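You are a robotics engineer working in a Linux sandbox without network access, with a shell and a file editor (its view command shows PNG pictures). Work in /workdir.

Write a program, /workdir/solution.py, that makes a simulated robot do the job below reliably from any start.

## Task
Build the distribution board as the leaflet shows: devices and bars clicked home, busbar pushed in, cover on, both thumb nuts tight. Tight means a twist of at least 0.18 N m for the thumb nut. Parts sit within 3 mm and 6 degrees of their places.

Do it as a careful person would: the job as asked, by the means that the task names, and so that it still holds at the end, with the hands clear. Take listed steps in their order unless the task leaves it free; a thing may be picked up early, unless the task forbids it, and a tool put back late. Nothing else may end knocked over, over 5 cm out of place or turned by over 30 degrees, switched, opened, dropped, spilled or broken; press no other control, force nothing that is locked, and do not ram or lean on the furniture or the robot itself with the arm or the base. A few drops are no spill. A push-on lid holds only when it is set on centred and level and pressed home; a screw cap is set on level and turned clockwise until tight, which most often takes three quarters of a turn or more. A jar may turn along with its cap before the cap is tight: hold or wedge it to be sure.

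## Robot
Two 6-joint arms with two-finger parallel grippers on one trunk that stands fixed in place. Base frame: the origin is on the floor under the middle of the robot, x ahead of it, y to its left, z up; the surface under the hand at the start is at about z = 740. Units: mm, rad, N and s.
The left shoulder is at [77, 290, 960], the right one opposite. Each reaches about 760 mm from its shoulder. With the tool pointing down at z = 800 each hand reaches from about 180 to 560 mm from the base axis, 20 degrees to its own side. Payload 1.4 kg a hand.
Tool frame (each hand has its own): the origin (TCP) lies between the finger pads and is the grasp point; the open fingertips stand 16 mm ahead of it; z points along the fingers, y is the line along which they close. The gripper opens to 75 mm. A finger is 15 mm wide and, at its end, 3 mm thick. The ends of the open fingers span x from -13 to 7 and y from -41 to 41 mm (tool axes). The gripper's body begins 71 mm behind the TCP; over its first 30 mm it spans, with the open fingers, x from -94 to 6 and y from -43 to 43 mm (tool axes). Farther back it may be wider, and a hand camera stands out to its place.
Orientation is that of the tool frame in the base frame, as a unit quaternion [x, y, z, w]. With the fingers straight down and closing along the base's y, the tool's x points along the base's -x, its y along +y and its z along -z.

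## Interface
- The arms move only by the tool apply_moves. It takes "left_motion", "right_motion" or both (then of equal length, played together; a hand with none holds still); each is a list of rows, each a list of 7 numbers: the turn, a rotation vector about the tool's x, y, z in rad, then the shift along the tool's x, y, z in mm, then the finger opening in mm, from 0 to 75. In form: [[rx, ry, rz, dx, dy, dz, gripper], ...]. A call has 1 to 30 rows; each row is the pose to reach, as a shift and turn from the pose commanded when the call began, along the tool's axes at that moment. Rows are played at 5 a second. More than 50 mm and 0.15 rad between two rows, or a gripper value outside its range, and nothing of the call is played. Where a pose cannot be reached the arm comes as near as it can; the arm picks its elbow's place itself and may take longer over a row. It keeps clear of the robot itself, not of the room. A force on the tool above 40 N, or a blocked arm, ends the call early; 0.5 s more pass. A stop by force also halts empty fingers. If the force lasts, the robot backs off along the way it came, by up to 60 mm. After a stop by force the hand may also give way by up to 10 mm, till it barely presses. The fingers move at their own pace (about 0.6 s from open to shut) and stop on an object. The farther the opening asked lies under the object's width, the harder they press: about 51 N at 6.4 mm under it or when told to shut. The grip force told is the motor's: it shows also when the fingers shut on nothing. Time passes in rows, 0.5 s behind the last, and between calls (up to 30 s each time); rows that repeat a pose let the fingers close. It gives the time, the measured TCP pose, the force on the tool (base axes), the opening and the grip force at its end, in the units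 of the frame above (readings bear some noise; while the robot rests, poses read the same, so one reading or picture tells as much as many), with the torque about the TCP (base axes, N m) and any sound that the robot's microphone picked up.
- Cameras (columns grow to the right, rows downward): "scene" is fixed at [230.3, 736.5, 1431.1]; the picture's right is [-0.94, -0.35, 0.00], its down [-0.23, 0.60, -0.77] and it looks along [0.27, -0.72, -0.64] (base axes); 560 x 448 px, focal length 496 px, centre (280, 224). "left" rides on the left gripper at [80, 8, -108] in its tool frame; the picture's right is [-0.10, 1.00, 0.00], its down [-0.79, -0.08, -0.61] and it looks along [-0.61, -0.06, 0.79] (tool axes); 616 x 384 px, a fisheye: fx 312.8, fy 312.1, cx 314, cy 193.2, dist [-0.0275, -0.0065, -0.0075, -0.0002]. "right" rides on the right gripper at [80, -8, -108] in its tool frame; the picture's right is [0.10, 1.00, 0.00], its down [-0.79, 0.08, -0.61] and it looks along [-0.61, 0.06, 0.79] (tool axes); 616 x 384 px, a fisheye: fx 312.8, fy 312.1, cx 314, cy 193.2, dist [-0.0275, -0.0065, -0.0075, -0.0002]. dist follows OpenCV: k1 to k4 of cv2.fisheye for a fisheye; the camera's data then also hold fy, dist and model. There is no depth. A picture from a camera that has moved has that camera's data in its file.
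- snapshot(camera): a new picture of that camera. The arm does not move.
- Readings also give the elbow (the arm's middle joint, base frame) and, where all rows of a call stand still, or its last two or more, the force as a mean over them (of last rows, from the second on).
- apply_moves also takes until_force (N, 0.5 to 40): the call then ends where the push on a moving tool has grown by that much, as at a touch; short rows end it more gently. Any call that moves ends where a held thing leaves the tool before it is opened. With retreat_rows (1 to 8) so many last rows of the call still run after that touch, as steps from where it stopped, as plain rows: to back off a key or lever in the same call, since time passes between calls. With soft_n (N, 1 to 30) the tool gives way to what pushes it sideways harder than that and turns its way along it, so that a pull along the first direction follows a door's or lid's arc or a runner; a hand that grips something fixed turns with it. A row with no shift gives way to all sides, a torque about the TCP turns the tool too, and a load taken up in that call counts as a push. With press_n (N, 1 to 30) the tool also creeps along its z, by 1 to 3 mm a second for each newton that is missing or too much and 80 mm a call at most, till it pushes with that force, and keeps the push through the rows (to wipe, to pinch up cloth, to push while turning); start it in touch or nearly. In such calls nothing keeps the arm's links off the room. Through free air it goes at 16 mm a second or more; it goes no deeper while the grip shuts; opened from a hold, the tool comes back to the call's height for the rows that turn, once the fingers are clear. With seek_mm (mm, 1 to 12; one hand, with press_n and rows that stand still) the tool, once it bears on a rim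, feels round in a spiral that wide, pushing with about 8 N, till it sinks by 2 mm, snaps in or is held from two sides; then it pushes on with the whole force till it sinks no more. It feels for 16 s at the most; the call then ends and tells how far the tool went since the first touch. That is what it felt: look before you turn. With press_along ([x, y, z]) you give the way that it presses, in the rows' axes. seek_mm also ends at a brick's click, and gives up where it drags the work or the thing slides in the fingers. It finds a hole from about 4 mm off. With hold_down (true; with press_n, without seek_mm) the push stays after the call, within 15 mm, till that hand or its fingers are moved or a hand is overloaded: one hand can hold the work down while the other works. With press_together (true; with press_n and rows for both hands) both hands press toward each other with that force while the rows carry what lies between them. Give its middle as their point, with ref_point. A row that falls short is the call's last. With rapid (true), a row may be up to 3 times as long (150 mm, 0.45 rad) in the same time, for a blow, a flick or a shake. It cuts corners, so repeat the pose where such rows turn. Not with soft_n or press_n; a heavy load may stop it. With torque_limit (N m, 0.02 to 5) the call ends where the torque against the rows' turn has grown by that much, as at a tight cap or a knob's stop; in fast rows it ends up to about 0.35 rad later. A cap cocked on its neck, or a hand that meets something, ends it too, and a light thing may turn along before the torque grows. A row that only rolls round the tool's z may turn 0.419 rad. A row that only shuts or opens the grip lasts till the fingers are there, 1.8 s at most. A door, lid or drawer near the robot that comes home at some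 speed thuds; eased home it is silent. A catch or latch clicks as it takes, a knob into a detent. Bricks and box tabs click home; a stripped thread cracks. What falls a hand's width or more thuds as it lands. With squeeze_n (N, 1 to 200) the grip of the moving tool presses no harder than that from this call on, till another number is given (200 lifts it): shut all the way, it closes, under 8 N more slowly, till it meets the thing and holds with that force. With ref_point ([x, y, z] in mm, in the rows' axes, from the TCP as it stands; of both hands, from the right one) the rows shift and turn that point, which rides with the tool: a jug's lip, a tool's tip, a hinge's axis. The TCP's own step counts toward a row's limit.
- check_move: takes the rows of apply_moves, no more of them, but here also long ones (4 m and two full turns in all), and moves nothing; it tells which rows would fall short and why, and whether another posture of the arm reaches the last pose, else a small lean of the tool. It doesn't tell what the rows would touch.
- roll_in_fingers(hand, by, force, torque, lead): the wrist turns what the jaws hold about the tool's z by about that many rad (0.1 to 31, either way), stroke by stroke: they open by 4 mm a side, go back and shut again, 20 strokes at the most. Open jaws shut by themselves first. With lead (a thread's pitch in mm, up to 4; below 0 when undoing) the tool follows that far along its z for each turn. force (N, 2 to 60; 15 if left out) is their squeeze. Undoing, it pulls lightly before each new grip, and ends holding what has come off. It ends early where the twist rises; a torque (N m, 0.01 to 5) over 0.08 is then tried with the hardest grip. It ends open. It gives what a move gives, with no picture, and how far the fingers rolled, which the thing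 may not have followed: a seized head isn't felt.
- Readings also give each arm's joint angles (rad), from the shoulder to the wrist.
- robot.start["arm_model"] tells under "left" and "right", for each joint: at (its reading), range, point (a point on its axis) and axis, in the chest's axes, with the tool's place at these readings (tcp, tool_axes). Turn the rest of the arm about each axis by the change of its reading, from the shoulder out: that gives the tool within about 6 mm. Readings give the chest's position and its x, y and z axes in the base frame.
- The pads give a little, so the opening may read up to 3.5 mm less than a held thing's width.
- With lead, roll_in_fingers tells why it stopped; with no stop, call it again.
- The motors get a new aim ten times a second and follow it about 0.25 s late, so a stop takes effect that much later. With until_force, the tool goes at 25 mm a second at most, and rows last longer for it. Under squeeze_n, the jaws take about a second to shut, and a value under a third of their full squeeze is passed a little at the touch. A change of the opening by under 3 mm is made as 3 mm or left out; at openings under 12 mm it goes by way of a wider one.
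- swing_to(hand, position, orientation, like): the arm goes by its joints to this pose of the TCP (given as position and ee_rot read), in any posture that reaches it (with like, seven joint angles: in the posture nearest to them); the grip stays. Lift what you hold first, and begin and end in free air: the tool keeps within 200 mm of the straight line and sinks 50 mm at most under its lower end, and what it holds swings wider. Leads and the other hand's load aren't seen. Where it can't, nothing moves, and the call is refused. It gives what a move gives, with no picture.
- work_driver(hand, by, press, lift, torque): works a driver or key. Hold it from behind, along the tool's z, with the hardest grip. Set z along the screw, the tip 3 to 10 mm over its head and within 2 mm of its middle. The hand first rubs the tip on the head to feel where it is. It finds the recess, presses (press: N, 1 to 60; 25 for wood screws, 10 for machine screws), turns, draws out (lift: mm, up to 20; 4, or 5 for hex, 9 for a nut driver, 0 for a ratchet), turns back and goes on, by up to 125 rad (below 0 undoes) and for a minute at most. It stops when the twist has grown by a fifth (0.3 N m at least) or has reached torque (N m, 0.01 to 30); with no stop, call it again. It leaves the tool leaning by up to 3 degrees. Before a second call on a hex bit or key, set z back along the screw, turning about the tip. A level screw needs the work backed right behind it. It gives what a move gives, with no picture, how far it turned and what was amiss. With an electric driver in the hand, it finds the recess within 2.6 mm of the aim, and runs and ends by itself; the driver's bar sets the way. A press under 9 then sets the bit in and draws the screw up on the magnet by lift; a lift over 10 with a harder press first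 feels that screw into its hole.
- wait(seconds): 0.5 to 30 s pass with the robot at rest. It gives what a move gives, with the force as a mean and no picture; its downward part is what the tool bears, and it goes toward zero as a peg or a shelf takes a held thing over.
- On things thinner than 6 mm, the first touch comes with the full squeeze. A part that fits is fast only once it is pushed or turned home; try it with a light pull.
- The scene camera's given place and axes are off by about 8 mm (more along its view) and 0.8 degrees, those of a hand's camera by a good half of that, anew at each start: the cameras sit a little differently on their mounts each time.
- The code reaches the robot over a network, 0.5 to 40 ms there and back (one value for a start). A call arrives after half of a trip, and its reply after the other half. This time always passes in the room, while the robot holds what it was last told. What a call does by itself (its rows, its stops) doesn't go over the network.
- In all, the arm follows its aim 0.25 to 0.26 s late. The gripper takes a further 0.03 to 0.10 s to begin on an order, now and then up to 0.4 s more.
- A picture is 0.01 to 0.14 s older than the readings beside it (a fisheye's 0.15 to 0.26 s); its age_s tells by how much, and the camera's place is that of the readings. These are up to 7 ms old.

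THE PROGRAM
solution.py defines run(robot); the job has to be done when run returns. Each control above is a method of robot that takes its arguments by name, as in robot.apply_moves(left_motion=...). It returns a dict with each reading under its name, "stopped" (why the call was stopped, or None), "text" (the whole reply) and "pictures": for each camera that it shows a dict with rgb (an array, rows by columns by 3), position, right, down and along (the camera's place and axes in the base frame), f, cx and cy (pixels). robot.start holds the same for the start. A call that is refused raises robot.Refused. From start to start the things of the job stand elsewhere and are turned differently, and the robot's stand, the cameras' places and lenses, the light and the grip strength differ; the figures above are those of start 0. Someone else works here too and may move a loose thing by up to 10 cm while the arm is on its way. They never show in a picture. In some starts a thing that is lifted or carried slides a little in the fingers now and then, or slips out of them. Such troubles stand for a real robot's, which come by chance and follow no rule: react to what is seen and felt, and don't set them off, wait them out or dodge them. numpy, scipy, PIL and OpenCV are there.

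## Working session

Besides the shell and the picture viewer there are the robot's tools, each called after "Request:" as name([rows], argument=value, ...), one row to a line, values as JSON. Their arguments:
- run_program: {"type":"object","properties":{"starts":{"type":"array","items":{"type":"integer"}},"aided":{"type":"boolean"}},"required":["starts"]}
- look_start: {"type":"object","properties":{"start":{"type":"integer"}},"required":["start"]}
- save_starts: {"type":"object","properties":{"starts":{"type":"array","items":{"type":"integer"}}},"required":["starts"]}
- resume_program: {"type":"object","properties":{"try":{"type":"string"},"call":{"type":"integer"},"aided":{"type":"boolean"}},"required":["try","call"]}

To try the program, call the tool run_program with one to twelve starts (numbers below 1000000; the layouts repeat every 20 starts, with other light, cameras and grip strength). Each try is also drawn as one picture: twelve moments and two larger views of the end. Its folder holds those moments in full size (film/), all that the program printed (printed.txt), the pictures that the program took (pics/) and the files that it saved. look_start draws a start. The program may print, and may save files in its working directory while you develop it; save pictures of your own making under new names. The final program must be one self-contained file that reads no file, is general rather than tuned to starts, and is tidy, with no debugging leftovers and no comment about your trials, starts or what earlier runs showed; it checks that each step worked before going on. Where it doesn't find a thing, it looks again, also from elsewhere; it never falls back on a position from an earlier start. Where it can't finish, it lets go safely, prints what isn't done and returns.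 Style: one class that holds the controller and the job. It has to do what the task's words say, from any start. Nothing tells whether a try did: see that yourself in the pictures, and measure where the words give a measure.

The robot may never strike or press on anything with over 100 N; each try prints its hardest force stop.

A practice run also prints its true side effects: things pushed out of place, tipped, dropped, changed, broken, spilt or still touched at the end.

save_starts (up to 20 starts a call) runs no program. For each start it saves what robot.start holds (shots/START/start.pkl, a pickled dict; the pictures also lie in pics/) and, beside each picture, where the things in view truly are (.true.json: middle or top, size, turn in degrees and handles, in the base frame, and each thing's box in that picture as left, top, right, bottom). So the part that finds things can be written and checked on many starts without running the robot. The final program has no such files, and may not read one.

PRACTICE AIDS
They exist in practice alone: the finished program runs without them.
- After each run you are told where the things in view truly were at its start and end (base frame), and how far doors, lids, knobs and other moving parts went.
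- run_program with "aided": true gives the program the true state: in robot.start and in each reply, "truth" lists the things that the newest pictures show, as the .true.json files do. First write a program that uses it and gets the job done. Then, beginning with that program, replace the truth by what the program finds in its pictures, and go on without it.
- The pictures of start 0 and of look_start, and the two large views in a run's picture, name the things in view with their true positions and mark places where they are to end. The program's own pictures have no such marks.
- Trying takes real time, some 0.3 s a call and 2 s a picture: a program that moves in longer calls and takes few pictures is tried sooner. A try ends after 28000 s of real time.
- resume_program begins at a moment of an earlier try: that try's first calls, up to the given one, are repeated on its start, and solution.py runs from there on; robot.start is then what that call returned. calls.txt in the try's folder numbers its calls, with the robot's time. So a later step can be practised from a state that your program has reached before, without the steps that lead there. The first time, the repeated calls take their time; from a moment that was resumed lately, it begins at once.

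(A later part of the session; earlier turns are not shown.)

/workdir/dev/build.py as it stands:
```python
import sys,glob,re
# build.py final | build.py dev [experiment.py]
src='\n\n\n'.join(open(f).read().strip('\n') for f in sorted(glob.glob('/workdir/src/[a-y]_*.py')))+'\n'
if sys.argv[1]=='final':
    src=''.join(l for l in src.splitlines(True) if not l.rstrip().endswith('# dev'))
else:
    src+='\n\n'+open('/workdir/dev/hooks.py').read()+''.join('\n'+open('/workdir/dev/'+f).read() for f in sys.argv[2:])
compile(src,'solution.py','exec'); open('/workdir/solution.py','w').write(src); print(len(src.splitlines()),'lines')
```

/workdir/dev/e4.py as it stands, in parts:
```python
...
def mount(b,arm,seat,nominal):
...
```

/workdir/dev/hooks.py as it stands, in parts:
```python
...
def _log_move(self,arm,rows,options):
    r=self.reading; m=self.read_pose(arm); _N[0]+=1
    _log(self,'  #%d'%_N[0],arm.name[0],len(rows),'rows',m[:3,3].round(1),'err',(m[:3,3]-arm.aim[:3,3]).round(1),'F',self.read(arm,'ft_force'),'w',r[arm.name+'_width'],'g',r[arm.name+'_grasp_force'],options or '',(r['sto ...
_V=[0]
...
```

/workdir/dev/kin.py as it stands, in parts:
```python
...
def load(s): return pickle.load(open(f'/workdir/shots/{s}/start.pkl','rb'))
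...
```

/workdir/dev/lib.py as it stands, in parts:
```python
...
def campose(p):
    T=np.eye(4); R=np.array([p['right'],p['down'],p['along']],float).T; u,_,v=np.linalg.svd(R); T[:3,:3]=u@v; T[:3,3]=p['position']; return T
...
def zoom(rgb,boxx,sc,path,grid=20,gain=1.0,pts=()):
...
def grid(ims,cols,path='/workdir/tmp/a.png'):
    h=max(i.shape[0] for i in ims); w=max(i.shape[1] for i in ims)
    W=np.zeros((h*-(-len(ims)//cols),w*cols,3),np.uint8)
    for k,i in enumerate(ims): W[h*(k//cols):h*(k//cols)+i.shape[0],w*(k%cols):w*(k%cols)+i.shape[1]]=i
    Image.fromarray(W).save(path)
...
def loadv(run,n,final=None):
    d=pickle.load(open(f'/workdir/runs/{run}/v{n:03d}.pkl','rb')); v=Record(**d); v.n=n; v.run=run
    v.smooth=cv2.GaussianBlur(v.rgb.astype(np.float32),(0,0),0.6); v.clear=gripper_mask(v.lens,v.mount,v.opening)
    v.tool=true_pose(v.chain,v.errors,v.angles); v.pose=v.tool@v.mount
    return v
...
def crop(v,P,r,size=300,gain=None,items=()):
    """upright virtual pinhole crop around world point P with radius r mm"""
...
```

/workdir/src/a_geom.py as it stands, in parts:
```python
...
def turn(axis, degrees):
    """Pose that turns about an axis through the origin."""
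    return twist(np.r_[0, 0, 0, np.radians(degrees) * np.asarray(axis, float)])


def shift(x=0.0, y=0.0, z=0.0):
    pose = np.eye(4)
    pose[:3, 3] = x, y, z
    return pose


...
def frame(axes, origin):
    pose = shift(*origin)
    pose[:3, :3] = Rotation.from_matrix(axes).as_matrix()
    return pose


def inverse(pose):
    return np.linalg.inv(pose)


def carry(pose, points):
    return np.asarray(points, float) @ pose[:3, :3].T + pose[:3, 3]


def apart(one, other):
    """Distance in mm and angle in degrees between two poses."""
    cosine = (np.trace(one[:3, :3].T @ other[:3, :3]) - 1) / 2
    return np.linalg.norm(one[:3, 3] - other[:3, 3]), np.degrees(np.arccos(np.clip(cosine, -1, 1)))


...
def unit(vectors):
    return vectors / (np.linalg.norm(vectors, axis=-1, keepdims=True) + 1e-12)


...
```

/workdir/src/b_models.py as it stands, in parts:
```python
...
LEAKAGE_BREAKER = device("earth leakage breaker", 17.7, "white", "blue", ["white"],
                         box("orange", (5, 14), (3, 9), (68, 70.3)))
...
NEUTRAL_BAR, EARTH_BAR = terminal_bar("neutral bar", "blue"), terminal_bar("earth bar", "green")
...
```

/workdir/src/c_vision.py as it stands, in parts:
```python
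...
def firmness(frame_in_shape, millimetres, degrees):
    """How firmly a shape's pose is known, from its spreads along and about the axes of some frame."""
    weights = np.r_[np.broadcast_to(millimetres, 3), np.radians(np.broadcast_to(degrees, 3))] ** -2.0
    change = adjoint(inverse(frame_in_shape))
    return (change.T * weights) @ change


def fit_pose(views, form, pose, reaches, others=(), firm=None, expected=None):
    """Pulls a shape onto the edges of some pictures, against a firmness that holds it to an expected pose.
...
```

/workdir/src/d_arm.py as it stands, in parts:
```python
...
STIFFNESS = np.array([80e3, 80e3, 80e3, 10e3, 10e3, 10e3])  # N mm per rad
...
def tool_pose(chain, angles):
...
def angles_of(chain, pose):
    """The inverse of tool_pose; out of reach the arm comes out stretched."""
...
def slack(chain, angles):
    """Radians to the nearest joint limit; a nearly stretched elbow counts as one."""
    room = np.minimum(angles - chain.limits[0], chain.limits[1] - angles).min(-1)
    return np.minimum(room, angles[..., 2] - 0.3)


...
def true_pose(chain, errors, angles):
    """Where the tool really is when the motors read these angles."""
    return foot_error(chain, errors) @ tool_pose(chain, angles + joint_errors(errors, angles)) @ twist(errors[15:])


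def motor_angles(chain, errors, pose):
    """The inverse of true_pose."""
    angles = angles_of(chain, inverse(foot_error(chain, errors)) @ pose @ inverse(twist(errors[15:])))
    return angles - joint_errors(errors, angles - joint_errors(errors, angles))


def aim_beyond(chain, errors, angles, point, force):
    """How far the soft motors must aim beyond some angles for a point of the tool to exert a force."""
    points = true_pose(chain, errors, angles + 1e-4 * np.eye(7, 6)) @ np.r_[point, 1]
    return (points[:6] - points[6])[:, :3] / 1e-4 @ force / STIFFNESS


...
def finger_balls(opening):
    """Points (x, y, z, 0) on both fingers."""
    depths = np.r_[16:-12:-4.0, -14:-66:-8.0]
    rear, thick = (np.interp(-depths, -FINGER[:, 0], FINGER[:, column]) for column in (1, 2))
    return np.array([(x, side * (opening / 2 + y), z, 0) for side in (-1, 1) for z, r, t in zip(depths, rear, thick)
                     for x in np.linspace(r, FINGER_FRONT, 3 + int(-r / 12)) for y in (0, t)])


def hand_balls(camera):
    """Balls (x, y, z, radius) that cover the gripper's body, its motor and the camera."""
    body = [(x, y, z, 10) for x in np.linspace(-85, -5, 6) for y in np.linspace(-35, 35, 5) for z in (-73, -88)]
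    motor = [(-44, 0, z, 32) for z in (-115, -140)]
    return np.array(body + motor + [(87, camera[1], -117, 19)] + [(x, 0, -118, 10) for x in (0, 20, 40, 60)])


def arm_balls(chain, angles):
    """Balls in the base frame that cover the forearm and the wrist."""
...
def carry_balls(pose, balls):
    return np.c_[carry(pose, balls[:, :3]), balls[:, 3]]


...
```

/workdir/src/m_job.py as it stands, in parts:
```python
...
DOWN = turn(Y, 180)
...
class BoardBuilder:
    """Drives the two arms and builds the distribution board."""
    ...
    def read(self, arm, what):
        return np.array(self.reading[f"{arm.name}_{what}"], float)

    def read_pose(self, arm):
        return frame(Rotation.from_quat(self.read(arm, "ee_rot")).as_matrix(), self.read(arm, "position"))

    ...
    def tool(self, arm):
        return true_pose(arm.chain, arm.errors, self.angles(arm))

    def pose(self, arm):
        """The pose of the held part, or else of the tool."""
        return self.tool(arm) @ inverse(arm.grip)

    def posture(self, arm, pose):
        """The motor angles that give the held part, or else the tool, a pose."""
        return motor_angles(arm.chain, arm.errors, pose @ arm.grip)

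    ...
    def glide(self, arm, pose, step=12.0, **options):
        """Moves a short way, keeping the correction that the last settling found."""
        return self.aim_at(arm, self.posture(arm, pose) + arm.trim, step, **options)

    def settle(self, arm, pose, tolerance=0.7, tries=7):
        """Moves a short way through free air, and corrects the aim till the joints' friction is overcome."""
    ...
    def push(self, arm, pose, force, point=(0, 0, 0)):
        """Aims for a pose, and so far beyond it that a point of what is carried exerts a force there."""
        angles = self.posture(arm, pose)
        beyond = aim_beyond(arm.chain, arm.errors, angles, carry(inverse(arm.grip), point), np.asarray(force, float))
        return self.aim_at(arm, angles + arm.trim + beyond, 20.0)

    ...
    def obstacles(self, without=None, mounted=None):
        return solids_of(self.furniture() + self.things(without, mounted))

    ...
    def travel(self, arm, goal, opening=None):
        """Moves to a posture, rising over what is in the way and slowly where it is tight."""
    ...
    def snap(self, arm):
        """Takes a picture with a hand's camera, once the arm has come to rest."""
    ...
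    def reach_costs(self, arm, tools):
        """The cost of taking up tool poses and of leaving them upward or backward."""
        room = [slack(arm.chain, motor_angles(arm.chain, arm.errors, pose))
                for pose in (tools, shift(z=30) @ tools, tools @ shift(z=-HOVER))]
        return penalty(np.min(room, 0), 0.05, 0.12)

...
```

```bash
cd /workdir && cat dev/lib.py | cut -c1-200; cat runs/011_start13/printed.txt | head -40; grep -n "view" runs/011_start13/log.txt | tr '\n' ';' | cut -c1-1500
```

```text
import glob, pickle, json, sys, os
from PIL import Image
for _f in sorted(glob.glob('/workdir/src/[a-x]_*.py')): exec(compile(open(_f).read(),_f,'exec'))
np.set_printoptions(precision=2,suppress=True,linewidth=200)
def campose(p):
    T=np.eye(4); R=np.array([p['right'],p['down'],p['along']],float).T; u,_,v=np.linalg.svd(R); T[:3,:3]=u@v; T[:3,3]=p['position']; return T
def oldlog(run):
    out=[]
    for tag,c,r,cmd,last in pickle.load(open(f'/workdir/runs/{run}/log.pkl','rb')):
        if c=='scene': continue
        p=r['pictures'][c]
        T=np.eye(4); T[:3,:3]=Rotation.from_quat(last[c+'_ee_rot']).as_matrix(); T[:3,3]=last[c+'_position']
        out.append(Record(hand=c,rgb=p['rgb'],lens=lens_of(p),pose=campose(p),tool=T,q=np.array(last[c+'_joint angles'])[[0,1,3,4,5,6]],width=last[c+'_width'],truth=r.get('truth'),last=last))
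    return out
def zoom(rgb,boxx,sc,path,grid=20,gain=1.0,pts=()):
    x0,y0,x1,y1=boxx
    im=cv2.resize(np.clip(rgb[y0:y1,x0:x1]*gain,0,255).astype(np.uint8),None,fx=sc,fy=sc,interpolation=cv2.INTER_CUBIC)
    for P,col in pts:
        for u,v in P: cv2.circle(im,(int(((u-x0+.5)*sc-.5)*16),int(((v-y0+.5)*sc-.5)*16)),14,col,-1,cv2.LINE_AA,4)
    if grid:
        for x in range(-(-x0//grid)*grid,x1,grid): cv2.line(im,(int((x-x0+.5)*sc),0),(int((x-x0+.5)*sc),8),(255,255,0)); cv2.putText(im,str(x),(int((x-x0)*sc)-8,20),0,0.35,(255,255,0))
        for y in range(-(-y0//grid)*grid,y1,grid): cv2.line(im,(0,int((y-y0+.5)*sc)),(8,int((y-y0+.5)*sc)),(255,255,0)); cv2.putText(im,str(y),(10,int((y-y0)*sc)+5),0,0.35,(255,255,0))
    if path: Image.fromarray(im).save(path)
    return im
def prep(v,mount=None):
    v.smooth=cv2.GaussianBlur(v.rgb.astype(np.float32),(0,0),0.6)
    v.mount=inverse(v.tool)@v.pose if mount is None else mount
    v.clear=gripper_mask(v.lens,v.mount,v.width)
    if mount is None: v.clear=cv2.erode(v.clear.astype(np.uint8),np.ones((1,1)))>0; dark=cv2.dilate((~v.clear).astype(np.uint8),np.ones((41,41)))>0; v.clear=~dark
    return v
def fit1(v,form,pose,reaches=(12,8,5,3,2,2),others=(),prior=None):
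    for r in reaches:
        e=visible_edges(v,form,pose,others)
        J,o,w=edge_terms(v,form,pose,e,r)
        x=np.zeros(6)
        for k in range(5):
            W=w*robust(J@x-o,max(r/2,0.8)*(1.5 if k<2 else 1))
            x=np.linalg.solve((J.T*W)@J+np.diag([1e-3]*3+[100]*3),(J.T*W)@o)
        pose=pose@twist(x)
    return pose,(W.sum()/max(e.trust.sum(),1e-6),len(W),np.sqrt((W*(J@x-o)**2).sum()/W.sum()))
def overlay(v,items,boxx=None,sc=2,gain=1.2):
    pts=[]
    for i,(form,pose) in enumerate(items):
        e=visible_edges(v,form,pose,items[:i]+items[i+1:])
        P=project(v.lens,carry(pose,form.points[e.index])); pts.append((np.array([615,383])-P,(255,0,255) if i%2==0 else (0,255,255)))
    return zoom(v.rgb[::-1,::-1],boxx or (0,0,616,384),sc,None,grid=0,gain=gain,pts=pts)
def grid(ims,cols,path='/workdir/tmp/a.png'):
    h=max(i.shape[0] for i in ims); w=max(i.shape[1] for i in ims)
    W=np.zeros((h*-(-len(ims)//cols),w*cols,3),np.uint8)
    for k,i in enumerate(ims): W[h*(k//cols):h*(k//cols)+i.shape[0],w*(k%cols):w*(k%cols)+i.shape[1]]=i
    Image.fromarray(W).save(path)
def refine(pieces,obs,iters=4,fixed=(),show=True,reach=3,others=None):
    """obs: list of [view,pose]; adjusts box faces. fixed: list of (box,face) held."""
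    pieces=[[p[0],p[1].copy(),p[2].copy()] for p in pieces]; nb=len(pieces)*6; n=nb+6*len(obs)
    for it in range(iters):
        F=shape(pieces); Js=[];os_=[];ws=[]
        for k,(v,P) in enumerate(obs):
            e=visible_edges(v,F,P,others[k] if others else ()); J,o,w=edge_terms(v,F,P,e,reach if it<iters-1 else 2)
            if not len(o): continue
            A=np.zeros((len(o),n)); A[:,nb+6*k:nb+6*k+6]=J; s=F.source[e.index]
            for c in (1,2):
                ax=F.axes[s[:,0],:,s[:,c]//2]; A[np.arange(len(o)),s[:,0]*6+s[:,c]]=(J[:,:3]*ax).sum(1)
            Js.append(A);os_.append(o);ws.append(w)
        A=np.vstack(Js);o=np.concatenate(os_);w=np.concatenate(ws); x=np.zeros(n)
        pr=np.r_[np.full(nb,1.5),np.tile([1e-3]*3+[10]*3,len(obs))]
        for b,f in fixed: pr[b*6+f]=1e6
        for k in range(6):
            W=w*robust(A@x-o,2.0 if k<3 else 1.0); H=(A.T*W)@A; x=np.linalg.solve(H+np.diag(pr),(A.T*W)@o)
        for k in range(len(obs)): obs[k][1]=obs[k][1]@twist(x[nb+6*k:nb+6*k+6])
        for b,p in enumerate(pieces):
            d=x[b*6:b*6+6].reshape(3,2); p[1]=p[1]@shift(*d.mean(1)); p[2]=np.maximum(p[2]+(d[:,1]-d[:,0])/2,0.05)
    print('rms',np.sqrt((W*(A@x-o)**2).sum()/W.sum()),'inl',W.sum()/len(W))
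    if show:
        info=np.diag(H)[:nb].reshape(-1,6)
        for b,p in enumerate(pieces):
            c=p[1][:3,:3].T@p[1][:3,3]; r=np.c_[c-p[2],c+p[2]].ravel()
            if info[b].max()>8: print(b,p[0],' '.join(f"{a:7.1f}" if i>8 else '      ?' for a,i in zip(r,info[b])))
    return pieces
def loadv(run,n,final=None):
    d=pickle.load(open(f'/workdir/runs/{run}/v{n:03d}.pkl','rb')); v=Record(**d); v.n=n; v.run=run
    v.smooth=cv2.GaussianBlur(v.rgb.astype(np.float32),(0,0),0.6); v.clear=gripper_mask(v.lens,v.mount,v.opening)
    v.tool=true_pose(v.chain,v.errors,v.angles); v.pose=v.tool@v.mount
    return v
def partviews(run):
    out=[]
    for l in open(f'/workdir/runs/{run}/log.txt'):
        w=l.split()
        if len(w)>2 and w[1]=='part': out.append((' '.join(w[2:-1]),int(w[-1])))
    return out
def crop(v,P,r,size=300,gain=None,items=()):
    """upright virtual pinhole crop around world point P with radius r mm"""
    c=carry(inverse(v.pose),P); d=np.linalg.norm(c); z=c/d; up=inverse(v.pose)[:3,2]; x=unit(np.cross(z,up)); y=np.cross(z,x)
    g=(np.arange(size)+.5-size/2)/size*2*r/d; D=z+g[None,:,None]*x+g[:,None,None]*y
    im=cv2.remap(v.rgb,project(v.lens,D).astype(np.float32),None,cv2.INTER_CUBIC)
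    gain=gain or min(2.5,230/np.percentile(im.max(2),98)); im=np.clip(im*gain,0,255).astype(np.uint8)
    for i,(form,pose) in enumerate(items):
        e=visible_edges(v,form,pose,list(items[:i])+list(items[i+1:]),spacing=2.5); Q=carry(pose,form.points[e.index]); Q=Q/(Q@z)[:,None]
        for a,b in zip(Q@x,Q@y): cv2.circle(im,(int((a*d/2/r*size+size/2-.5)*16),int((b*d/2/r*size+size/2-.5)*16)),12,(255,0,255) if i%2==0 else (0,255,255),-1,cv2.LINE_AA,4)
    return im
6:7.9   #6 view 0 right;10:11.2   #10 view 1 right;14:14.5   #13 view 2 right;18:17.1   #16 view 3 right;22:19.7   #19 view 4 right;26:23.9   #22 view 5 right;30:26.5   #25 view 6 right;36:32.6   #30 view 7 left;40:35.7   #34 view 8 left;44:38.8   #37 view 9 left;48:41.2   #40 view 10 left;52:43.9   #43 view 11 left;57:51.0   #47 view 12 left;61:54.6   #50 view 13 left;65:57.3   #53 view 14 left;72:66.4   #57 view 15 right;93:80.8   #70 view 16 right;106:93.9   #79 view 17 left;119:103.2   #88 view 18 left;156:123.3   #108 view 19 left;161:129.6   #111 view 20 left;176:140.3   #121 view 21 left;188:150.5   #129 view 22 left;206:167.1   #141 view 23 left;219:180.2   #150 view 24 right;232:191.1   #159 view 25 right;273:212.2   #181 view 26 right;278:216.3   #184 view 27 right;296:231.3   #196 view 28 right;337:256.2   #218 view 29 right;343:265.0   #222 view 30 left;361:279.8   #234 view 31 left;378:293.6   #245 view 32 right;396:309.9   #257 view 33 right;437:332.1   #279 view 34 right;443:340.0   #283 view 35 left;462:353.2   #295 view 36 left;478:364.1   #305 view 37 left;493:376.9   #315 view 38 left;534:396.7   #337 view 39 left;539:400.0   #340 view 40 left;556:413.2   #351 view 41 left;593:431.1   #371 view 42 left;
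```

```bash
cd /workdir && cat > tmp/s1.py <<'E'
exec(open('/workdir/dev/lib.py').read())
ims=[]
for n,seat in ((18,(-55,64,12)),(19,(-55,64,12)),(25,(55,64,12)),(26,(55,64,12)),(38,(-23,0,40)),(42,(-23,0,40))):
    v=loadv('011_start13',n); ims.append(crop(v,carry(v.board,seat),60,420))
grid(ims,3)
E
python tmp/s1.py
```

```text
(no output)
```

View /workdir/tmp/a.png

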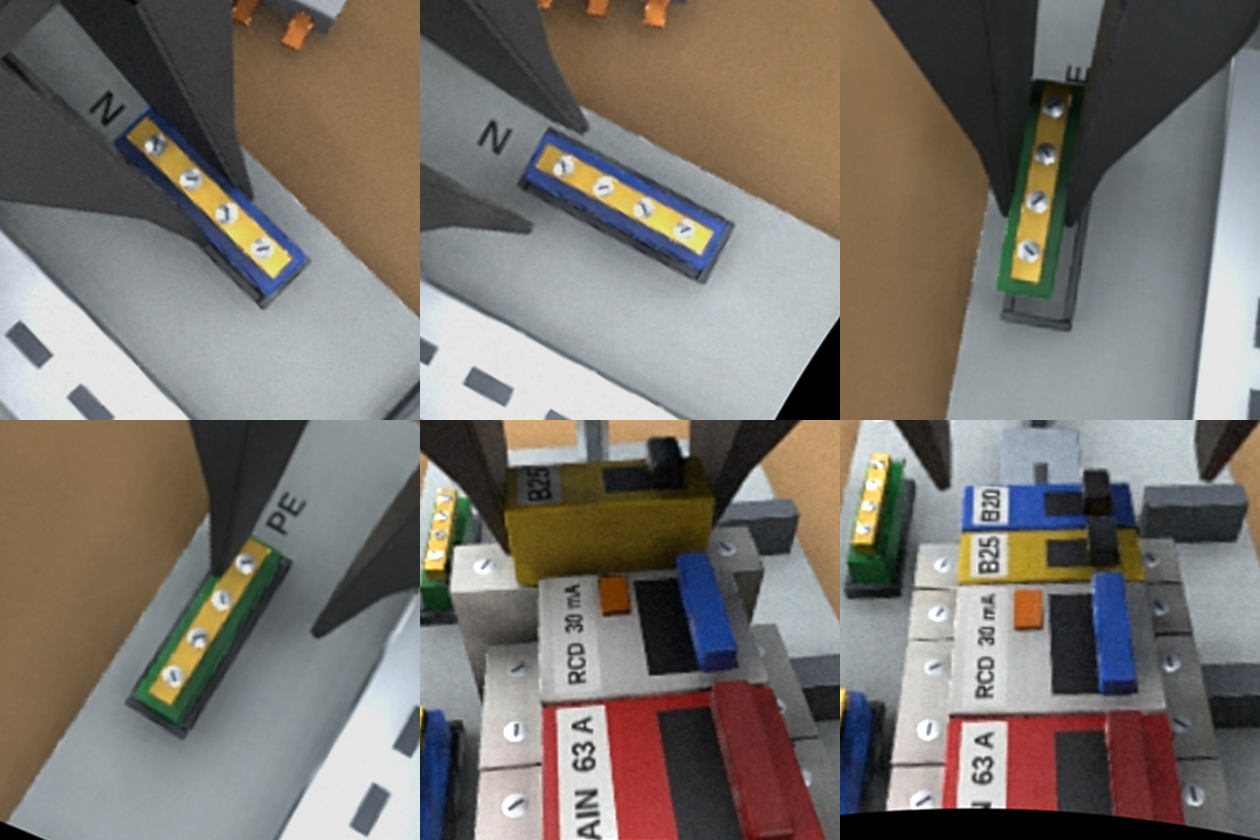

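```bash
cd /workdir && sed -i "s/(r\['stopped'\] or '')\[:70\]/(r['stopped'] or '')[:330]/" dev/hooks.py && cat > dev/e5.py <<'E'
def run(robot):
    now=robot.start; robot2=Record(start=pickle.load(open('/workdir/shots/13/start.pkl','rb')))
    b=BoardBuilder(robot2); b.robot=robot
    print(list(now.keys()))
    b.reading=robot.wait(seconds=0.5)
    for arm,n in zip(b.arms,(16,19)):
        d=pickle.load(open(f'/workdir/runs/011_start13/v{n:03d}.pkl','rb')); arm.errors=d['errors']; arm.mount=d['mount']; b.board=d['board']
        arm.aim=b.read_pose(arm); arm.opening=float(b.read(arm,'width')); arm.parked=False
    arm=b.arms[1]
    P=carry(b.board,(-55.2,64,21.5))+(0,0,2)
    best=None; solids=b.obstacles()
    for lean in range(0,45,5):
        for az in range(0,360,20):
            for roll in range(0,360,20):
                T=shift(*P)@turn(Z,az)@turn(Y,lean)@turn(Z,-az)@DOWN@turn(Z,roll)@shift(-1,0,-16)
                c=b.reach_costs(arm,T)
                if c<1 and (best is None or c<best[0]): best=(c,T,lean,az,roll)
        if best: break
    c,T,lean,az,roll=best; b.log('press pose',c,lean,az,roll)
    b.travel(arm,b.posture(arm,shift(z=20)@T),0); b.snap(arm)
    b.settle(arm,shift(z=5)@T,1.0)
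    for f in (4,10,16,20,24,28,32,36):
        d=unit(-Z+T[:3,2])
        b.push(arm,T,f*d,(1,0,16)); b.log('PUSH',f,b.tool(arm)[:3,3]-T[:3,3])
        if 'snap' in b.reading['text'] or b.reading['stopped']: break
    b.push(arm,T,0*Z); b.glide(arm,shift(z=30)@T); b.snap(arm)
E
python dev/build.py dev e5.py
```

```text
1246 lines
```

Request:
resume_program(try="011_start13", call=108, aided=true)

```text
start 13: the program ran to its end; ended at 143 s after 15 calls; force stops 0; side effects: none; picture: runs/012_start13/film.png
truly, at the start (base frame, mm): comb busbar middle [616.0, 151.0, 747.0], turned 108.0 degrees; board cover middle [638.0, -362.0, 751.0], turned 159.0 degrees; main switch middle [298.0, -68.0, 758.0], turned -31.0 degrees; earth leakage breaker middle [481.0, 505.0, 758.0], turned 81.0 degrees; circuit breaker middle [612.0, 381.0, 777.0], turned -90.0 degrees; circuit breaker middle [522.0, 244.0, 777.0], turned -87.0 degrees; circuit breaker middle [318.0, 151.0, 777.0], turned -114.0 degrees; circuit breaker middle [499.0, 412.0, 777.0], turned -105.0 degrees; circuit breaker middle [408.0, 259.0, 777.0], turned -55.0 degrees; circuit breaker middle [440.0, 331.0, 777.0], turned -111.0 degrees; arrester socket middle [338.0, 48.0, 749.0], turned -34.0 degrees; end stop middle [611.0, -184.0, 745.0], turned -112.0 degrees; arrester cartridge middle [293.0, -243.0, 747.0], turned -177.0 degrees; neutral bar middle [490.0, -223.0, 747.0], turned -3.0 degrees; earth bar middle [601.0, 308.0, 747.0], turned 180.0 degrees; thumb nut middle [267.0, -157.0, 746.0], turned -124.0 degrees
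truly, at the end (base frame, mm): comb busbar middle [616.0, 151.0, 747.0], turned 108.0 degrees; board cover middle [634.0, -361.0, 751.0], turned 159.0 degrees; main switch middle [298.0, -68.0, 758.0], turned -31.0 degrees; earth leakage breaker middle [481.0, 505.0, 758.0], turned 81.0 degrees; circuit breaker middle [612.0, 381.0, 777.0], turned -90.0 degrees; circuit breaker middle [522.0, 244.0, 777.0], turned -87.0 degrees; circuit breaker middle [318.0, 151.0, 777.0], turned -114.0 degrees; circuit breaker middle [499.0, 412.0, 777.0], turned -105.0 degrees; circuit breaker middle [408.0, 259.0, 777.0], turned -55.0 degrees; circuit breaker middle [440.0, 331.0, 777.0], turned -111.0 degrees; arrester socket middle [338.0, 48.0, 749.0], turned -34.0 degrees; end stop middle [611.0, -184.0, 745.0], turned -112.0 degrees; arrester cartridge middle [293.0, -243.0, 747.0], turned -177.0 degrees; neutral bar middle [559.0, 75.0, 759.0], turned 90.0 degrees; earth bar middle [601.0, 308.0, 747.0], turned 180.0 degrees; thumb nut middle [267.0, -157.0, 746.0], turned -124.0 degrees
['stopped', 'text', 'clock', 'left_position', 'left_ee_rot', 'left_ft_force', 'left_ft_torque', 'left_width', 'left_grasp_force', 'left_joint angles', 'left_elbow', 'right_position', 'right_ee_rot', 'right_ft_force', 'right_ft_torque', 'right_width', 'right_grasp_force', 'right_joint angles', 'right_elbow', 'chest position', 'chest axes', 'stops so far', 'taken', 'truth', 'pictures', 'arm_model']
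```

```bash
cd /workdir && cut -c1-420 runs/012_start13/log.txt
```

```text
124.4 press pose 0.7979381354049992 5 160 140
130.2   #1 l 24 rows [517.3 120.1 834.6] err [0.9 1.6 1.5] F [-1.1  0.4  0.3] w 0.00 g 43.20   
132.9   #2 l 11 rows [558.7  77.8 807.6] err [1.7 0.3 5.4] F [-0.3  0.7  0.5] w 0.00 g 43.40   
133.6   #3 l 1 rows [558.7  77.7 808. ] err [1.7 0.2 5.8] F [-0.2  0.3  0.7] w 0.00 g 43.50   
133.6   #4 view 0 left
134.6   #5 l 2 rows [559.3  77.  794.6] err [ 2.5 -0.4  7.4] F [-0.1  0.   0.5] w 0.00 g 43.70   
134.6 settle [ 2.33 -0.42  7.46] [-0.51  0.48 -0.4 ]
135.3   #6 l 1 rows [556.4  78.  786.6] err [1.4 0.4 4.5] F [-0.3 -0.4  0.4] w 0.00 g 44.10   
135.3 settle [-0.39  0.65 -0.67] [ 0.18 -0.13 -0.04]
136.3   #7 l 2 rows [556.1  78.1 784.3] err [12.9 -2.3 25.2] F [-2.   0.4  6.8] w 0.00 g 43.60   
136.3 PUSH 4 [-0.66  0.78  2.02]
137.2   #8 l 2 rows [555.   79.1 782.4] err [30.4 -6.1 49. ] F [-2.1  1.7 10.6] w 0.00 g 43.50   
137.2 PUSH 10 [-1.73  1.81  0.12]
138.1   #9 l 2 rows [554.   77.8 781.5] err [ 49.2 -12.8  72.2] F [ 0.2  0.6 16.4] w 0.00 g 43.00   
138.1 PUSH 16 [-2.7   0.49 -0.85]
139.1   #10 l 2 rows [552.5  78.4 779.5] err [ 61.6 -16.2  85.3] F [-1.7  0.4 19.9] w 0.00 g 43.60   heard: snap
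139.1 PUSH 20 [-4.14  1.11 -2.89]
140.8   #11 l 6 rows [556.   78.3 783.3] err [1.1 0.7 6.2] F [-3.   0.8  2.1] w 0.00 g 43.70   
141.9   #12 l 3 rows [554.2  78.9 804.4] err [-1.4  1.2 -2.7] F [ 0.6  0.  -0.7] w 0.00 g 43.10   
142.6   #13 l 1 rows [554.2  78.9 804.2] err [-1.4  1.2 -2.9] F [ 0.3  0.  -0.1] w 0.00 g 43.90   
142.6   #14 view 1 left
```

```bash
cd /workdir && cat > tmp/s2.py <<'E'
exec(open('/workdir/dev/lib.py').read())
for n,fs in ((18,(20,26)),(25,(20,26)),(28,(14,20)),(33,(20,26)),(38,(32,)),(41,(32,))):
    v=loadv('011_start13',n)
    for f in fs:
        d=aim_beyond(v.chain,v.errors,v.angles,inverse(v.grip)[:3,3],-f*Z)
        print(n,f,d.round(3),apart(tool_pose(v.chain,v.angles),tool_pose(v.chain,v.angles+d)), (d*STIFFNESS/1000).round(1))
b=json.load(open('tmp/boards.json'))
for k,B in b.items():
    P=shift(B[0],B[1],748)@turn(Z,B[2]); 
    print(k,np.round(B,1),[ [int(np.linalg.norm(carry(P,(x,0,0))[:2]-(60,s*300))) for s in (1,-1)] for x in (-133,133)])
E
python tmp/s2.py
```

```text
18 20 [-0.    0.13  0.07  0.06  0.24 -0.  ] (np.float64(126.49129857933373), np.float64(20.21749693160439)) [-0.1 10.4  5.4  0.6  2.4 -0. ]
18 26 [-0.    0.17  0.09  0.08  0.32 -0.  ] (np.float64(162.8366071759175), np.float64(26.261711229226076)) [-0.2 13.5  7.1  0.8  3.2 -0. ]
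25 20 [ 0.    0.14  0.07  0.08 -0.19 -0.  ] (np.float64(126.47189949088873), np.float64(19.61441890024197)) [ 0.  10.8  5.8  0.8 -1.9 -0. ]
25 26 [ 0.    0.18  0.09  0.1  -0.24 -0.  ] (np.float64(162.61528142881403), np.float64(25.48148516297696)) [ 0.  14.   7.5  1.  -2.4 -0. ]
28 14 [ 0.    0.1   0.06  0.15 -0.11 -0.  ] (np.float64(111.6210831704341), np.float64(18.71848455528981)) [ 0.   7.8  4.7  1.5 -1.1 -0. ]
28 20 [ 0.    0.14  0.08  0.22 -0.16 -0.  ] (np.float64(157.84069105712342), np.float64(26.731416563767453)) [ 0.  11.1  6.8  2.2 -1.6 -0. ]
33 20 [ 0.    0.13  0.08  0.15 -0.15 -0.  ] (np.float64(132.92477674429367), np.float64(22.359107042576703)) [ 0.  10.7  6.4  1.5 -1.5 -0. ]
33 26 [ 0.    0.17  0.1   0.19 -0.19 -0.01] (np.float64(170.3936644010143), np.float64(29.05582268517094)) [ 0.  14.   8.3  1.9 -1.9 -0. ]
38 32 [-0.    0.2   0.11  0.07  0.04 -0.  ] (np.float64(141.34689209331546), np.float64(21.98063707582717)) [-0.2 15.9  8.8  0.7  0.4 -0. ]
41 32 [-0.    0.2   0.11  0.08  0.04 -0.  ] (np.float64(144.5002537070185), np.float64(22.482255296239494)) [-0.2 16.2  8.8  0.8  0.4 -0. ]
0 [497.  -84.1 -90. ] [[504, 559], [676, 444]]
1 [498.  -28.4 -89.6] [[478, 595], [636, 460]]
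2 [496.4 -28.2 -89.8] [[477, 595], [635, 458]]
3 [494.5 -77.5 -90.2] [[499, 561], [669, 443]]
4 [497.1 -82.4 -90.2] [[503, 560], [675, 444]]
5 [502.7 -87.2 -89.9] [[510, 561], [683, 450]]
6 [495.3 -29.6 -91.2] [[480, 595], [633, 453]]
7 [498.6  22.8 -90.3] [[462, 633], [599, 477]]
8 [497.  -28.1 -89.6] [[477, 595], [635, 459]]
9 [500.1 -32.1 -89.3] [[481, 594], [641, 461]]
10 [495.5 -32.6 -89.5] [[478, 590], [638, 456]]
11 [546.9 -76.8 -90. ] [[544, 603], [704, 495]]
12 [ 497.  -134.5  -89.3] [[529, 527], [717, 439]]
13 [495.   23.9 -90.6] [[459, 631], [596, 473]]
14 [497  22 -90] [[460, 630], [599, 476]]
15 [497  22 -90] [[460, 630], [599, 476]]
16 [497 -30 -90] [[479, 594], [636, 457]]
17 [497.4 -27.  -90.1] [[478, 597], [634, 458]]
18 [497.9 -78.7 -89.9] [[501, 563], [673, 446]]
19 [498.6 -33.7 -89. ] [[480, 591], [641, 460]]
```

```bash
cd /workdir && awk '($1>=66 && $1<=85)||($1>=150 && $1<=172)' runs/011_start13/log.txt | cut -c1-200
```

```text
66.4   #56 r 1 rows [ 490.8 -266.6  791.5] err [ 0.5 -4.4  1.3] F [-0.8 -0.7  0.2] w 66.00 g 0.00   
66.4   #57 view 15 right
66.4 refit neutral bar 0.67 133.50 [-4.1   5.05  0.09] 0.48
67.6   #58 r 3 rows [ 488.6 -244.1  772.5] err [ 2.1 -1.7 -0.1] F [-1.2  0.  -0.6] w 66.00 g 0.00   
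67.6 settle [ 2.05 -1.68 -0.05] [ 0.   -0.31 -0.25]
68.3   #59 r 1 rows [ 483.7 -242.6  769.6] err [-1.4 -1.3 -3. ] F [ 0.  -0.3  0.4] w 66.00 g 0.00   
68.3 settle [-2.79 -0.14 -2.99] [ 0.45 -0.22  0.17]
69.1   #60 r 1 rows [ 485.2 -241.3  770.5] err [-1.9 -0.2 -4.2] F [-0.8  0.2 -0.8] w 66.00 g 0.00   
69.1 settle [-1.32  1.13 -2.06] [0.1  0.2  0.47]
69.8   #61 r 1 rows [ 486.5 -241.8  771.5] err [-1.5  0.1 -4.6] F [-1.2  0.   0.4] w 66.00 g 0.00   
69.8 settle [-0.04  0.61 -1.06] [-0.02  0.23  0.35]
70.8   #62 r 2 rows [ 488.6 -229.2  760.5] err [-0.2 -1.4  1.2] F [-0.2  0.3 -0.1] w 66.00 g 0.00   
70.8 settle [ 1.23 -0.86  4.87] [-0.51  0.02 -0.79]
71.5   #63 r 1 rows [ 489.5 -229.2  760.1] err [ 1.6 -2.   4.2] F [-0.4  0.   1.7] w 66.00 g 0.00   
71.5 settle [ 2.13 -0.88  4.48] [-0.59  0.24 -0.3 ]
72.2   #64 r 1 rows [ 489.7 -228.7  760. ] err [ 3.4 -2.1  7.2] F [-0.2 -0.3  3.3] w 66.00 g 0.00   
72.2 settle [ 2.32 -0.37  4.38] [-0.62  0.12 -0.22]
73.8   #65 r 2 rows [ 490.9 -228.9  760.5] err [ 4.6 -2.3  7.7] F [-0.2 -0.8  3.4] w 54.60 g 58.10   
74.8   #66 r 2 rows [ 490.9 -228.9  760.5] err [ 4.6 -2.3  7.7] F [-1.2 -0.6  3.5] w 54.60 g 57.90   
75.7   #67 r 2 rows [ 486.9 -228.7  766.5] err [-1.6 -1.7 -4.1] F [ 1.7  0.1 -0.6] w 54.60 g 58.40   
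80.1   #68 r 19 rows [ 344.  -170.9  779.5] err [ 0.1  1.9 -0.1] F [0.5 0.3 0. ] w 54.60 g 57.90   
80.8   #69 r 1 rows [ 343.8 -170.7  779.3] err [-0.1  2.1 -0.3] F [-0.2  0.2 -0.3] w 54.60 g 58.10   
80.8   #70 view 16 right
80.8 grip 0.56 82.50 [ 0.57 -0.07 -0.76 -0.09 -0.48  0.29]
81.6   #71 r 1 rows [ 342.9 -171.1  767.9] err [-0.1  1.3  0.2] F [-0.1 -0.1  0.5] w 54.60 g 58.30   
81.6 settle [-0.37  1.43  0.05] [ 0.69  0.   -0.01]
82.3   #72 r 1 rows [ 340.5 -172.6  761. ] err [6.2 1.9 8.9] F [-0.2  1.   3. ] w 54.60 g 58.00   
82.3 down [-1.54  2.45 -0.9   0.86  0.31 -0.  ]
83.2   #73 r 1 rows [ 339.8 -172.1  761.5] err [-0.7  0.5  0.5] F [1.  0.4 0.1] w 54.60 g 57.90   
84.1   #74 r 2 rows [ 340.1 -172.6  761.6] err [-0.4 -0.   0.6] F [-0.8  0.5  0.2] w 65.80 g 0.10   
150.5   #128 l 1 rows [332.  526.3 799.4] err [0.5 1.1 4.4] F [ 0.  -0.9  0.6] w 65.80 g 0.20   
150.5   #129 view 22 left
150.5 refit earth bar 0.47 122.00 [-3.03 -1.24  0.52] 0.12
151.5   #130 l 2 rows [337.5 514.6 782.4] err [-0.2  2.   4.6] F [-0.3 -0.4  0.6] w 65.80 g 0.00   
151.5 settle [-0.23  1.99  4.68] [ 0.7  -0.12  0.33]
152.2   #131 l 1 rows [337.7 512.9 778.4] err [-0.1  1.7  3.9] F [0.  0.2 0.4] w 65.80 g 0.10   
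152.2 settle [0.01 0.3  0.64] [ 0.23 -0.05  0.28]
153.2   #132 l 2 rows [344.5 505.5 767.8] err [-1.9  5.4 10.3] F [-4.2  0.4  7.8] w 65.80 g 0.10   
153.2 settle [-2.01  3.78  7.04] [ 0.54  0.04 -0.02]
153.9   #133 l 1 rows [345.4 505.7 767.8] err [-2.2  8.4 15.2] F [-3.5  0.1  5.4] w 65.80 g 0.00   
153.9 settle [-1.09  3.96  7.06] [ 0.57  0.11 -0.39]
154.6   #134 l 1 rows [345.3 505.3 767.1] err [-2.8 10.9 19.4] F [-4.7 -1.1  9. ] w 65.80 g 0.00   
154.6 settle [-1.19  3.57  6.35] [ 0.48  0.11 -0.15]
155.8   #135 l 2 rows [348.9 504.4 766.3] err [ 0.8 10.  18.6] F [-4.5  0.6  9. ] w 54.60 g 58.00   
156.7   #136 l 2 rows [348.9 504.4 766.3] err [ 0.8 10.  18.6] F [-4.1  1.6  9.1] w 54.60 g 58.00   
157.6   #137 l 2 rows [350.9 494.6 768.6] err [-2.  -2.   1.4] F [ 1.8  1.5 -1.3] w 54.60 g 57.70   
163.0   #138 l 24 rows [476.8 112.5 892.1] err [0.8 1.  0.6] F [ 1.4  0.5 -0.5] w 54.60 g 57.80   
166.3   #139 l 14 rows [ 354.6 -160.6  783.8] err [-2.2 -0.9  0.4] F [ 0.2 -0.7 -0.2] w 54.60 g 57.90   
167.1   #140 l 1 rows [ 354.6 -160.5  783.9] err [-2.2 -0.8  0.5] F [-0.2  0.1  0.3] w 54.60 g 58.60   
167.1   #141 view 23 left
167.1 grip 0.64 96.00 [-1.63  0.07  0.73  0.21 -0.75 -0.5 ]
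167.9   #142 l 1 rows [ 355.  -161.5  772.6] err [-1.7 -0.   0.4] F [-0.6 -0.7  0.3] w 54.60 g 57.90   
167.9 settle [-1.52  0.27  0.17] [ 0.73 -0.31  0.25]
168.8   #143 l 2 rows [ 353.5 -161.5  767.5] err [  5.6 -13.8  23.2] F [ 1.1 -1.5  2.5] w 54.60 g 57.90   
168.8 down [-3.1   0.31  1.03  0.68  0.08  0.33]
169.7   #144 l 2 rows [ 353.1 -162.5  768.7] err [-0.4 -1.   1.2] F [ 0.2 -0.2 -0.2] w 54.60 g 58.10   
170.8   #145 l 2 rows [ 353.8 -162.3  768.1] err [ 0.3 -0.8  0.6] F [0.7 0.6 0.3] w 65.80 g 0.20   
```

```bash
cd /workdir && cat > tmp/s3.py <<'E'
exec(open('/workdir/dev/lib.py').read())
for n,m,name in ((15,16,'neutral bar'),(22,23,'earth bar')):
    v=loadv('011_start13',n); w=loadv('011_start13',m)
    P=dict(v.loose)[name]; T=P@w.grip; G=v.tool@shift(z=45)
    print(name,'part',P[:3,3],'tool z axis',T[:3,2],'x axis',T[:3,0],'y',T[:3,1],'held TCP',T[:3,3],'goal',G[:3,3], 'grip',w.grip[:3,3])
    for nm,B in (('fing',finger_balls(66)),('hand',hand_balls(v.mount[:3,3]))):
        W=carry_balls(T,B); k=(W[:,2]-W[:,3]).argmin(); print(nm,B[k],W[k,2]-W[k,3])
    a=motor_angles(v.chain,v.errors,T); W=arm_balls(v.chain,a+v.errors[:6]); print('arm',W[:,2]-W[:,3], a, slack(v.chain,a))
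E
python tmp/s3.py
```

```text
neutral bar part [ 497.43 -216.13  747.  ] tool z axis [ 0.03  0.64 -0.76] x axis [0.04 0.76 0.64] y [ 1.   -0.05  0.  ] held TCP [ 496.43 -237.37  763.92] goal [ 496.99 -241.77  760.69] grip [ 0.   16.92 21.26]
fing [ -4.5 -33.   16.    0. ] 748.7846728026078
hand [-85. -35. -73.  10.] 754.9675813573809
arm [1048.91 1005.76  965.63  925.5   888.4   817.81  811.81] [-0.17  1.04  1.22  1.    0.69  1.39] 0.6655292905264132
earth bar part [364.47 489.81 747.  ] tool z axis [ 0.41 -0.49 -0.76] x axis [ 0.49 -0.59  0.64] y [-0.77 -0.64  0.  ] held TCP [348.76 508.63 765.89] goal [351.74 507.24 763.99] grip [ 0.   18.89 24.52]
fing [ -4.5 -33.   16.    0. ] 750.7509783038965
hand [-85. -35. -73.  10.] 756.9564237859375
arm [1076.88 1024.62  976.9   929.18  886.01  817.77  802.92] [ 1.02  0.91  1.52  1.01 -0.68 -1.19] 0.7657174917656977
```

```bash
cd /workdir && cat > solution.py <<'E'
import pickle
def run(robot):
    a=robot.snapshot(camera='scene'); b=robot.snapshot(camera='left')
    pickle.dump((robot.start,a,b),open('x.pkl','wb'))
E
```

```text
(no output)
```

Request:
resume_program(try="011_start13", call=134)

```text
start 13: the program ran to its end; ended at 155 s after 2 calls; force stops 0; side effects: none; picture: runs/013_start13/film.png
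truly, at the start (base frame, mm): comb busbar middle [616.0, 151.0, 747.0], turned 108.0 degrees; board cover middle [638.0, -362.0, 751.0], turned 159.0 degrees; main switch middle [298.0, -68.0, 758.0], turned -31.0 degrees; earth leakage breaker middle [481.0, 505.0, 758.0], turned 81.0 degrees; circuit breaker middle [612.0, 381.0, 777.0], turned -90.0 degrees; circuit breaker middle [522.0, 244.0, 777.0], turned -87.0 degrees; circuit breaker middle [318.0, 151.0, 777.0], turned -114.0 degrees; circuit breaker middle [499.0, 412.0, 777.0], turned -105.0 degrees; circuit breaker middle [408.0, 259.0, 777.0], turned -55.0 degrees; circuit breaker middle [440.0, 331.0, 777.0], turned -111.0 degrees; arrester socket middle [338.0, 48.0, 749.0], turned -34.0 degrees; end stop middle [611.0, -184.0, 745.0], turned -112.0 degrees; arrester cartridge middle [293.0, -243.0, 747.0], turned -177.0 degrees; neutral bar middle [490.0, -223.0, 747.0], turned -3.0 degrees; earth bar middle [601.0, 308.0, 747.0], turned 180.0 degrees; thumb nut middle [267.0, -157.0, 746.0], turned -124.0 degrees
truly, at the end (base frame, mm): comb busbar middle [616.0, 151.0, 747.0], turned 108.0 degrees; board cover middle [634.0, -361.0, 751.0], turned 159.0 degrees; main switch middle [298.0, -68.0, 758.0], turned -31.0 degrees; earth leakage breaker middle [481.0, 505.0, 758.0], turned 81.0 degrees; circuit breaker middle [612.0, 381.0, 777.0], turned -90.0 degrees; circuit breaker middle [522.0, 244.0, 777.0], turned -87.0 degrees; circuit breaker middle [318.0, 151.0, 777.0], turned -114.0 degrees; circuit breaker middle [499.0, 412.0, 777.0], turned -105.0 degrees; circuit breaker middle [408.0, 259.0, 777.0], turned -55.0 degrees; circuit breaker middle [440.0, 331.0, 777.0], turned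 -111.0 degrees; arrester socket middle [338.0, 48.0, 749.0], turned -34.0 degrees; end stop middle [611.0, -184.0, 745.0], turned -112.0 degrees; arrester cartridge middle [293.0, -243.0, 747.0], turned -177.0 degrees; neutral bar middle [559.0, 75.0, 760.0], turned 90.0 degrees; earth bar middle [349.0, 490.0, 747.0], turned -140.0 degrees; thumb nut middle [267.0, -157.0, 746.0], turned -124.0 degrees
```

```bash
cd /workdir && cat > tmp/s4.py <<'E'
exec(open('/workdir/dev/lib.py').read())
st,a,b=pickle.load(open('runs/013_start13/x.pkl','rb'))
p=a['pictures']['scene']; C=campose(p)
c=carry(inverse(C),[340,520,790]); u,v=(c[:2]/c[2]*p['f']+[p['cx'],p['cy']]).astype(int); print(u,v)
im=zoom(p['rgb'],(max(u-90,0),v-110,u+90,min(v+70,448)),4,None,grid=0,gain=1.5)
grid([im,cv2.resize(b['pictures']['left']['rgb'][::-1,::-1],None,fx=1.2,fy=1.2)],2)
print(st['left_position'],st['left_ee_rot'])
E
python tmp/s4.py
```

```text
204 139
[345.3, 505.3, 767.2] [0.856, -0.374, 0.317, 0.164]
```

View /workdir/tmp/a.png

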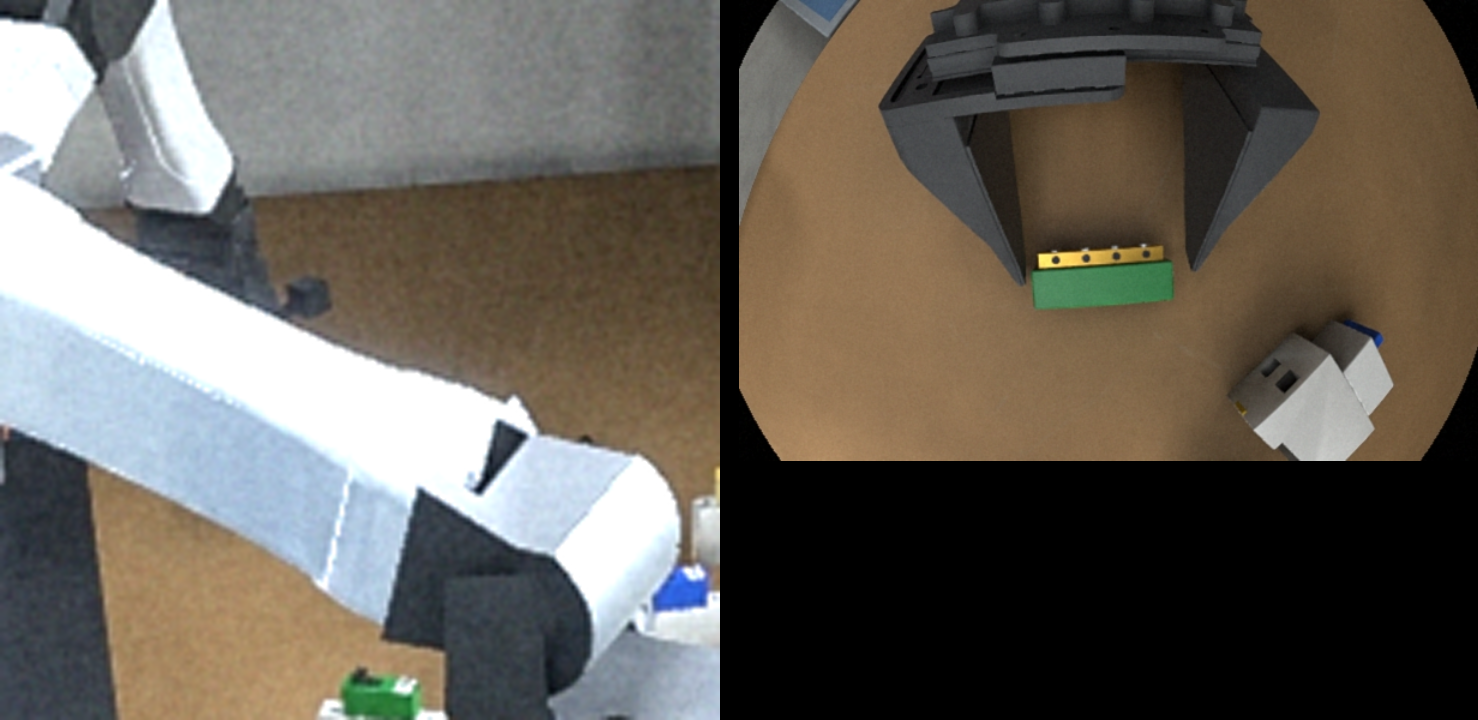

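```bash
cd /workdir && cat > tmp/s5.py <<'E'
exec(open('/workdir/dev/lib.py').read())
st,a,b=pickle.load(open('runs/013_start13/x.pkl','rb'))
v=loadv('011_start13',22)
R=frame(Rotation.from_quat(st['left_ee_rot']).as_matrix(),st['left_position'])
T=true_pose(v.chain,v.errors,angles_of(v.chain,R)); print('tool',T[:3,3],T[:3,2],T[:3,1])
v.rgb=b['pictures']['left']['rgb']; v.smooth=cv2.GaussianBlur(v.rgb.astype(np.float32),(0,0),0.6); v.camera=v.pose=T@v.mount
P=dict(v.loose)['earth bar']@np.eye(4); P[:3,3]+=(-3,-1.2,0)
f=fit_pose([v],EARTH_BAR.form,P,(12,8,5,3,2,2),(),firmness(np.eye(4),20,1),P); print(f.score,f.pose[:3,3],np.sqrt(np.diag(np.linalg.inv(f.firm)))[:3])
print('tip z',carry(T,[(-4.5,33,16),(-4.5,-33,16),(-94,43,-71),(-94,-43,-71)])[:,2])
for n,p in v.loose:
    if 'leak' in n:
        f=fit_pose([v],LEAKAGE_BREAKER.form,p,(24,16,12,8,5,3,2,2),(),firmness(np.eye(4),20,1),p); print(f.score,f.pose[:3,3],p[:3,3])
E
python tmp/s5.py
```

```text
tool [346.81 508.31 766.5 ] [ 0.42 -0.49 -0.76] [-0.76 -0.64 -0.  ]
0.6037414139740449 [361.74 486.8  749.18] [0.25 1.05 0.21]
tip z [751.21 751.53 759.98 760.4 ]
0.6580467311407019 [480.96 472.19 759.29] [478.99 463.88 757.7 ]
```

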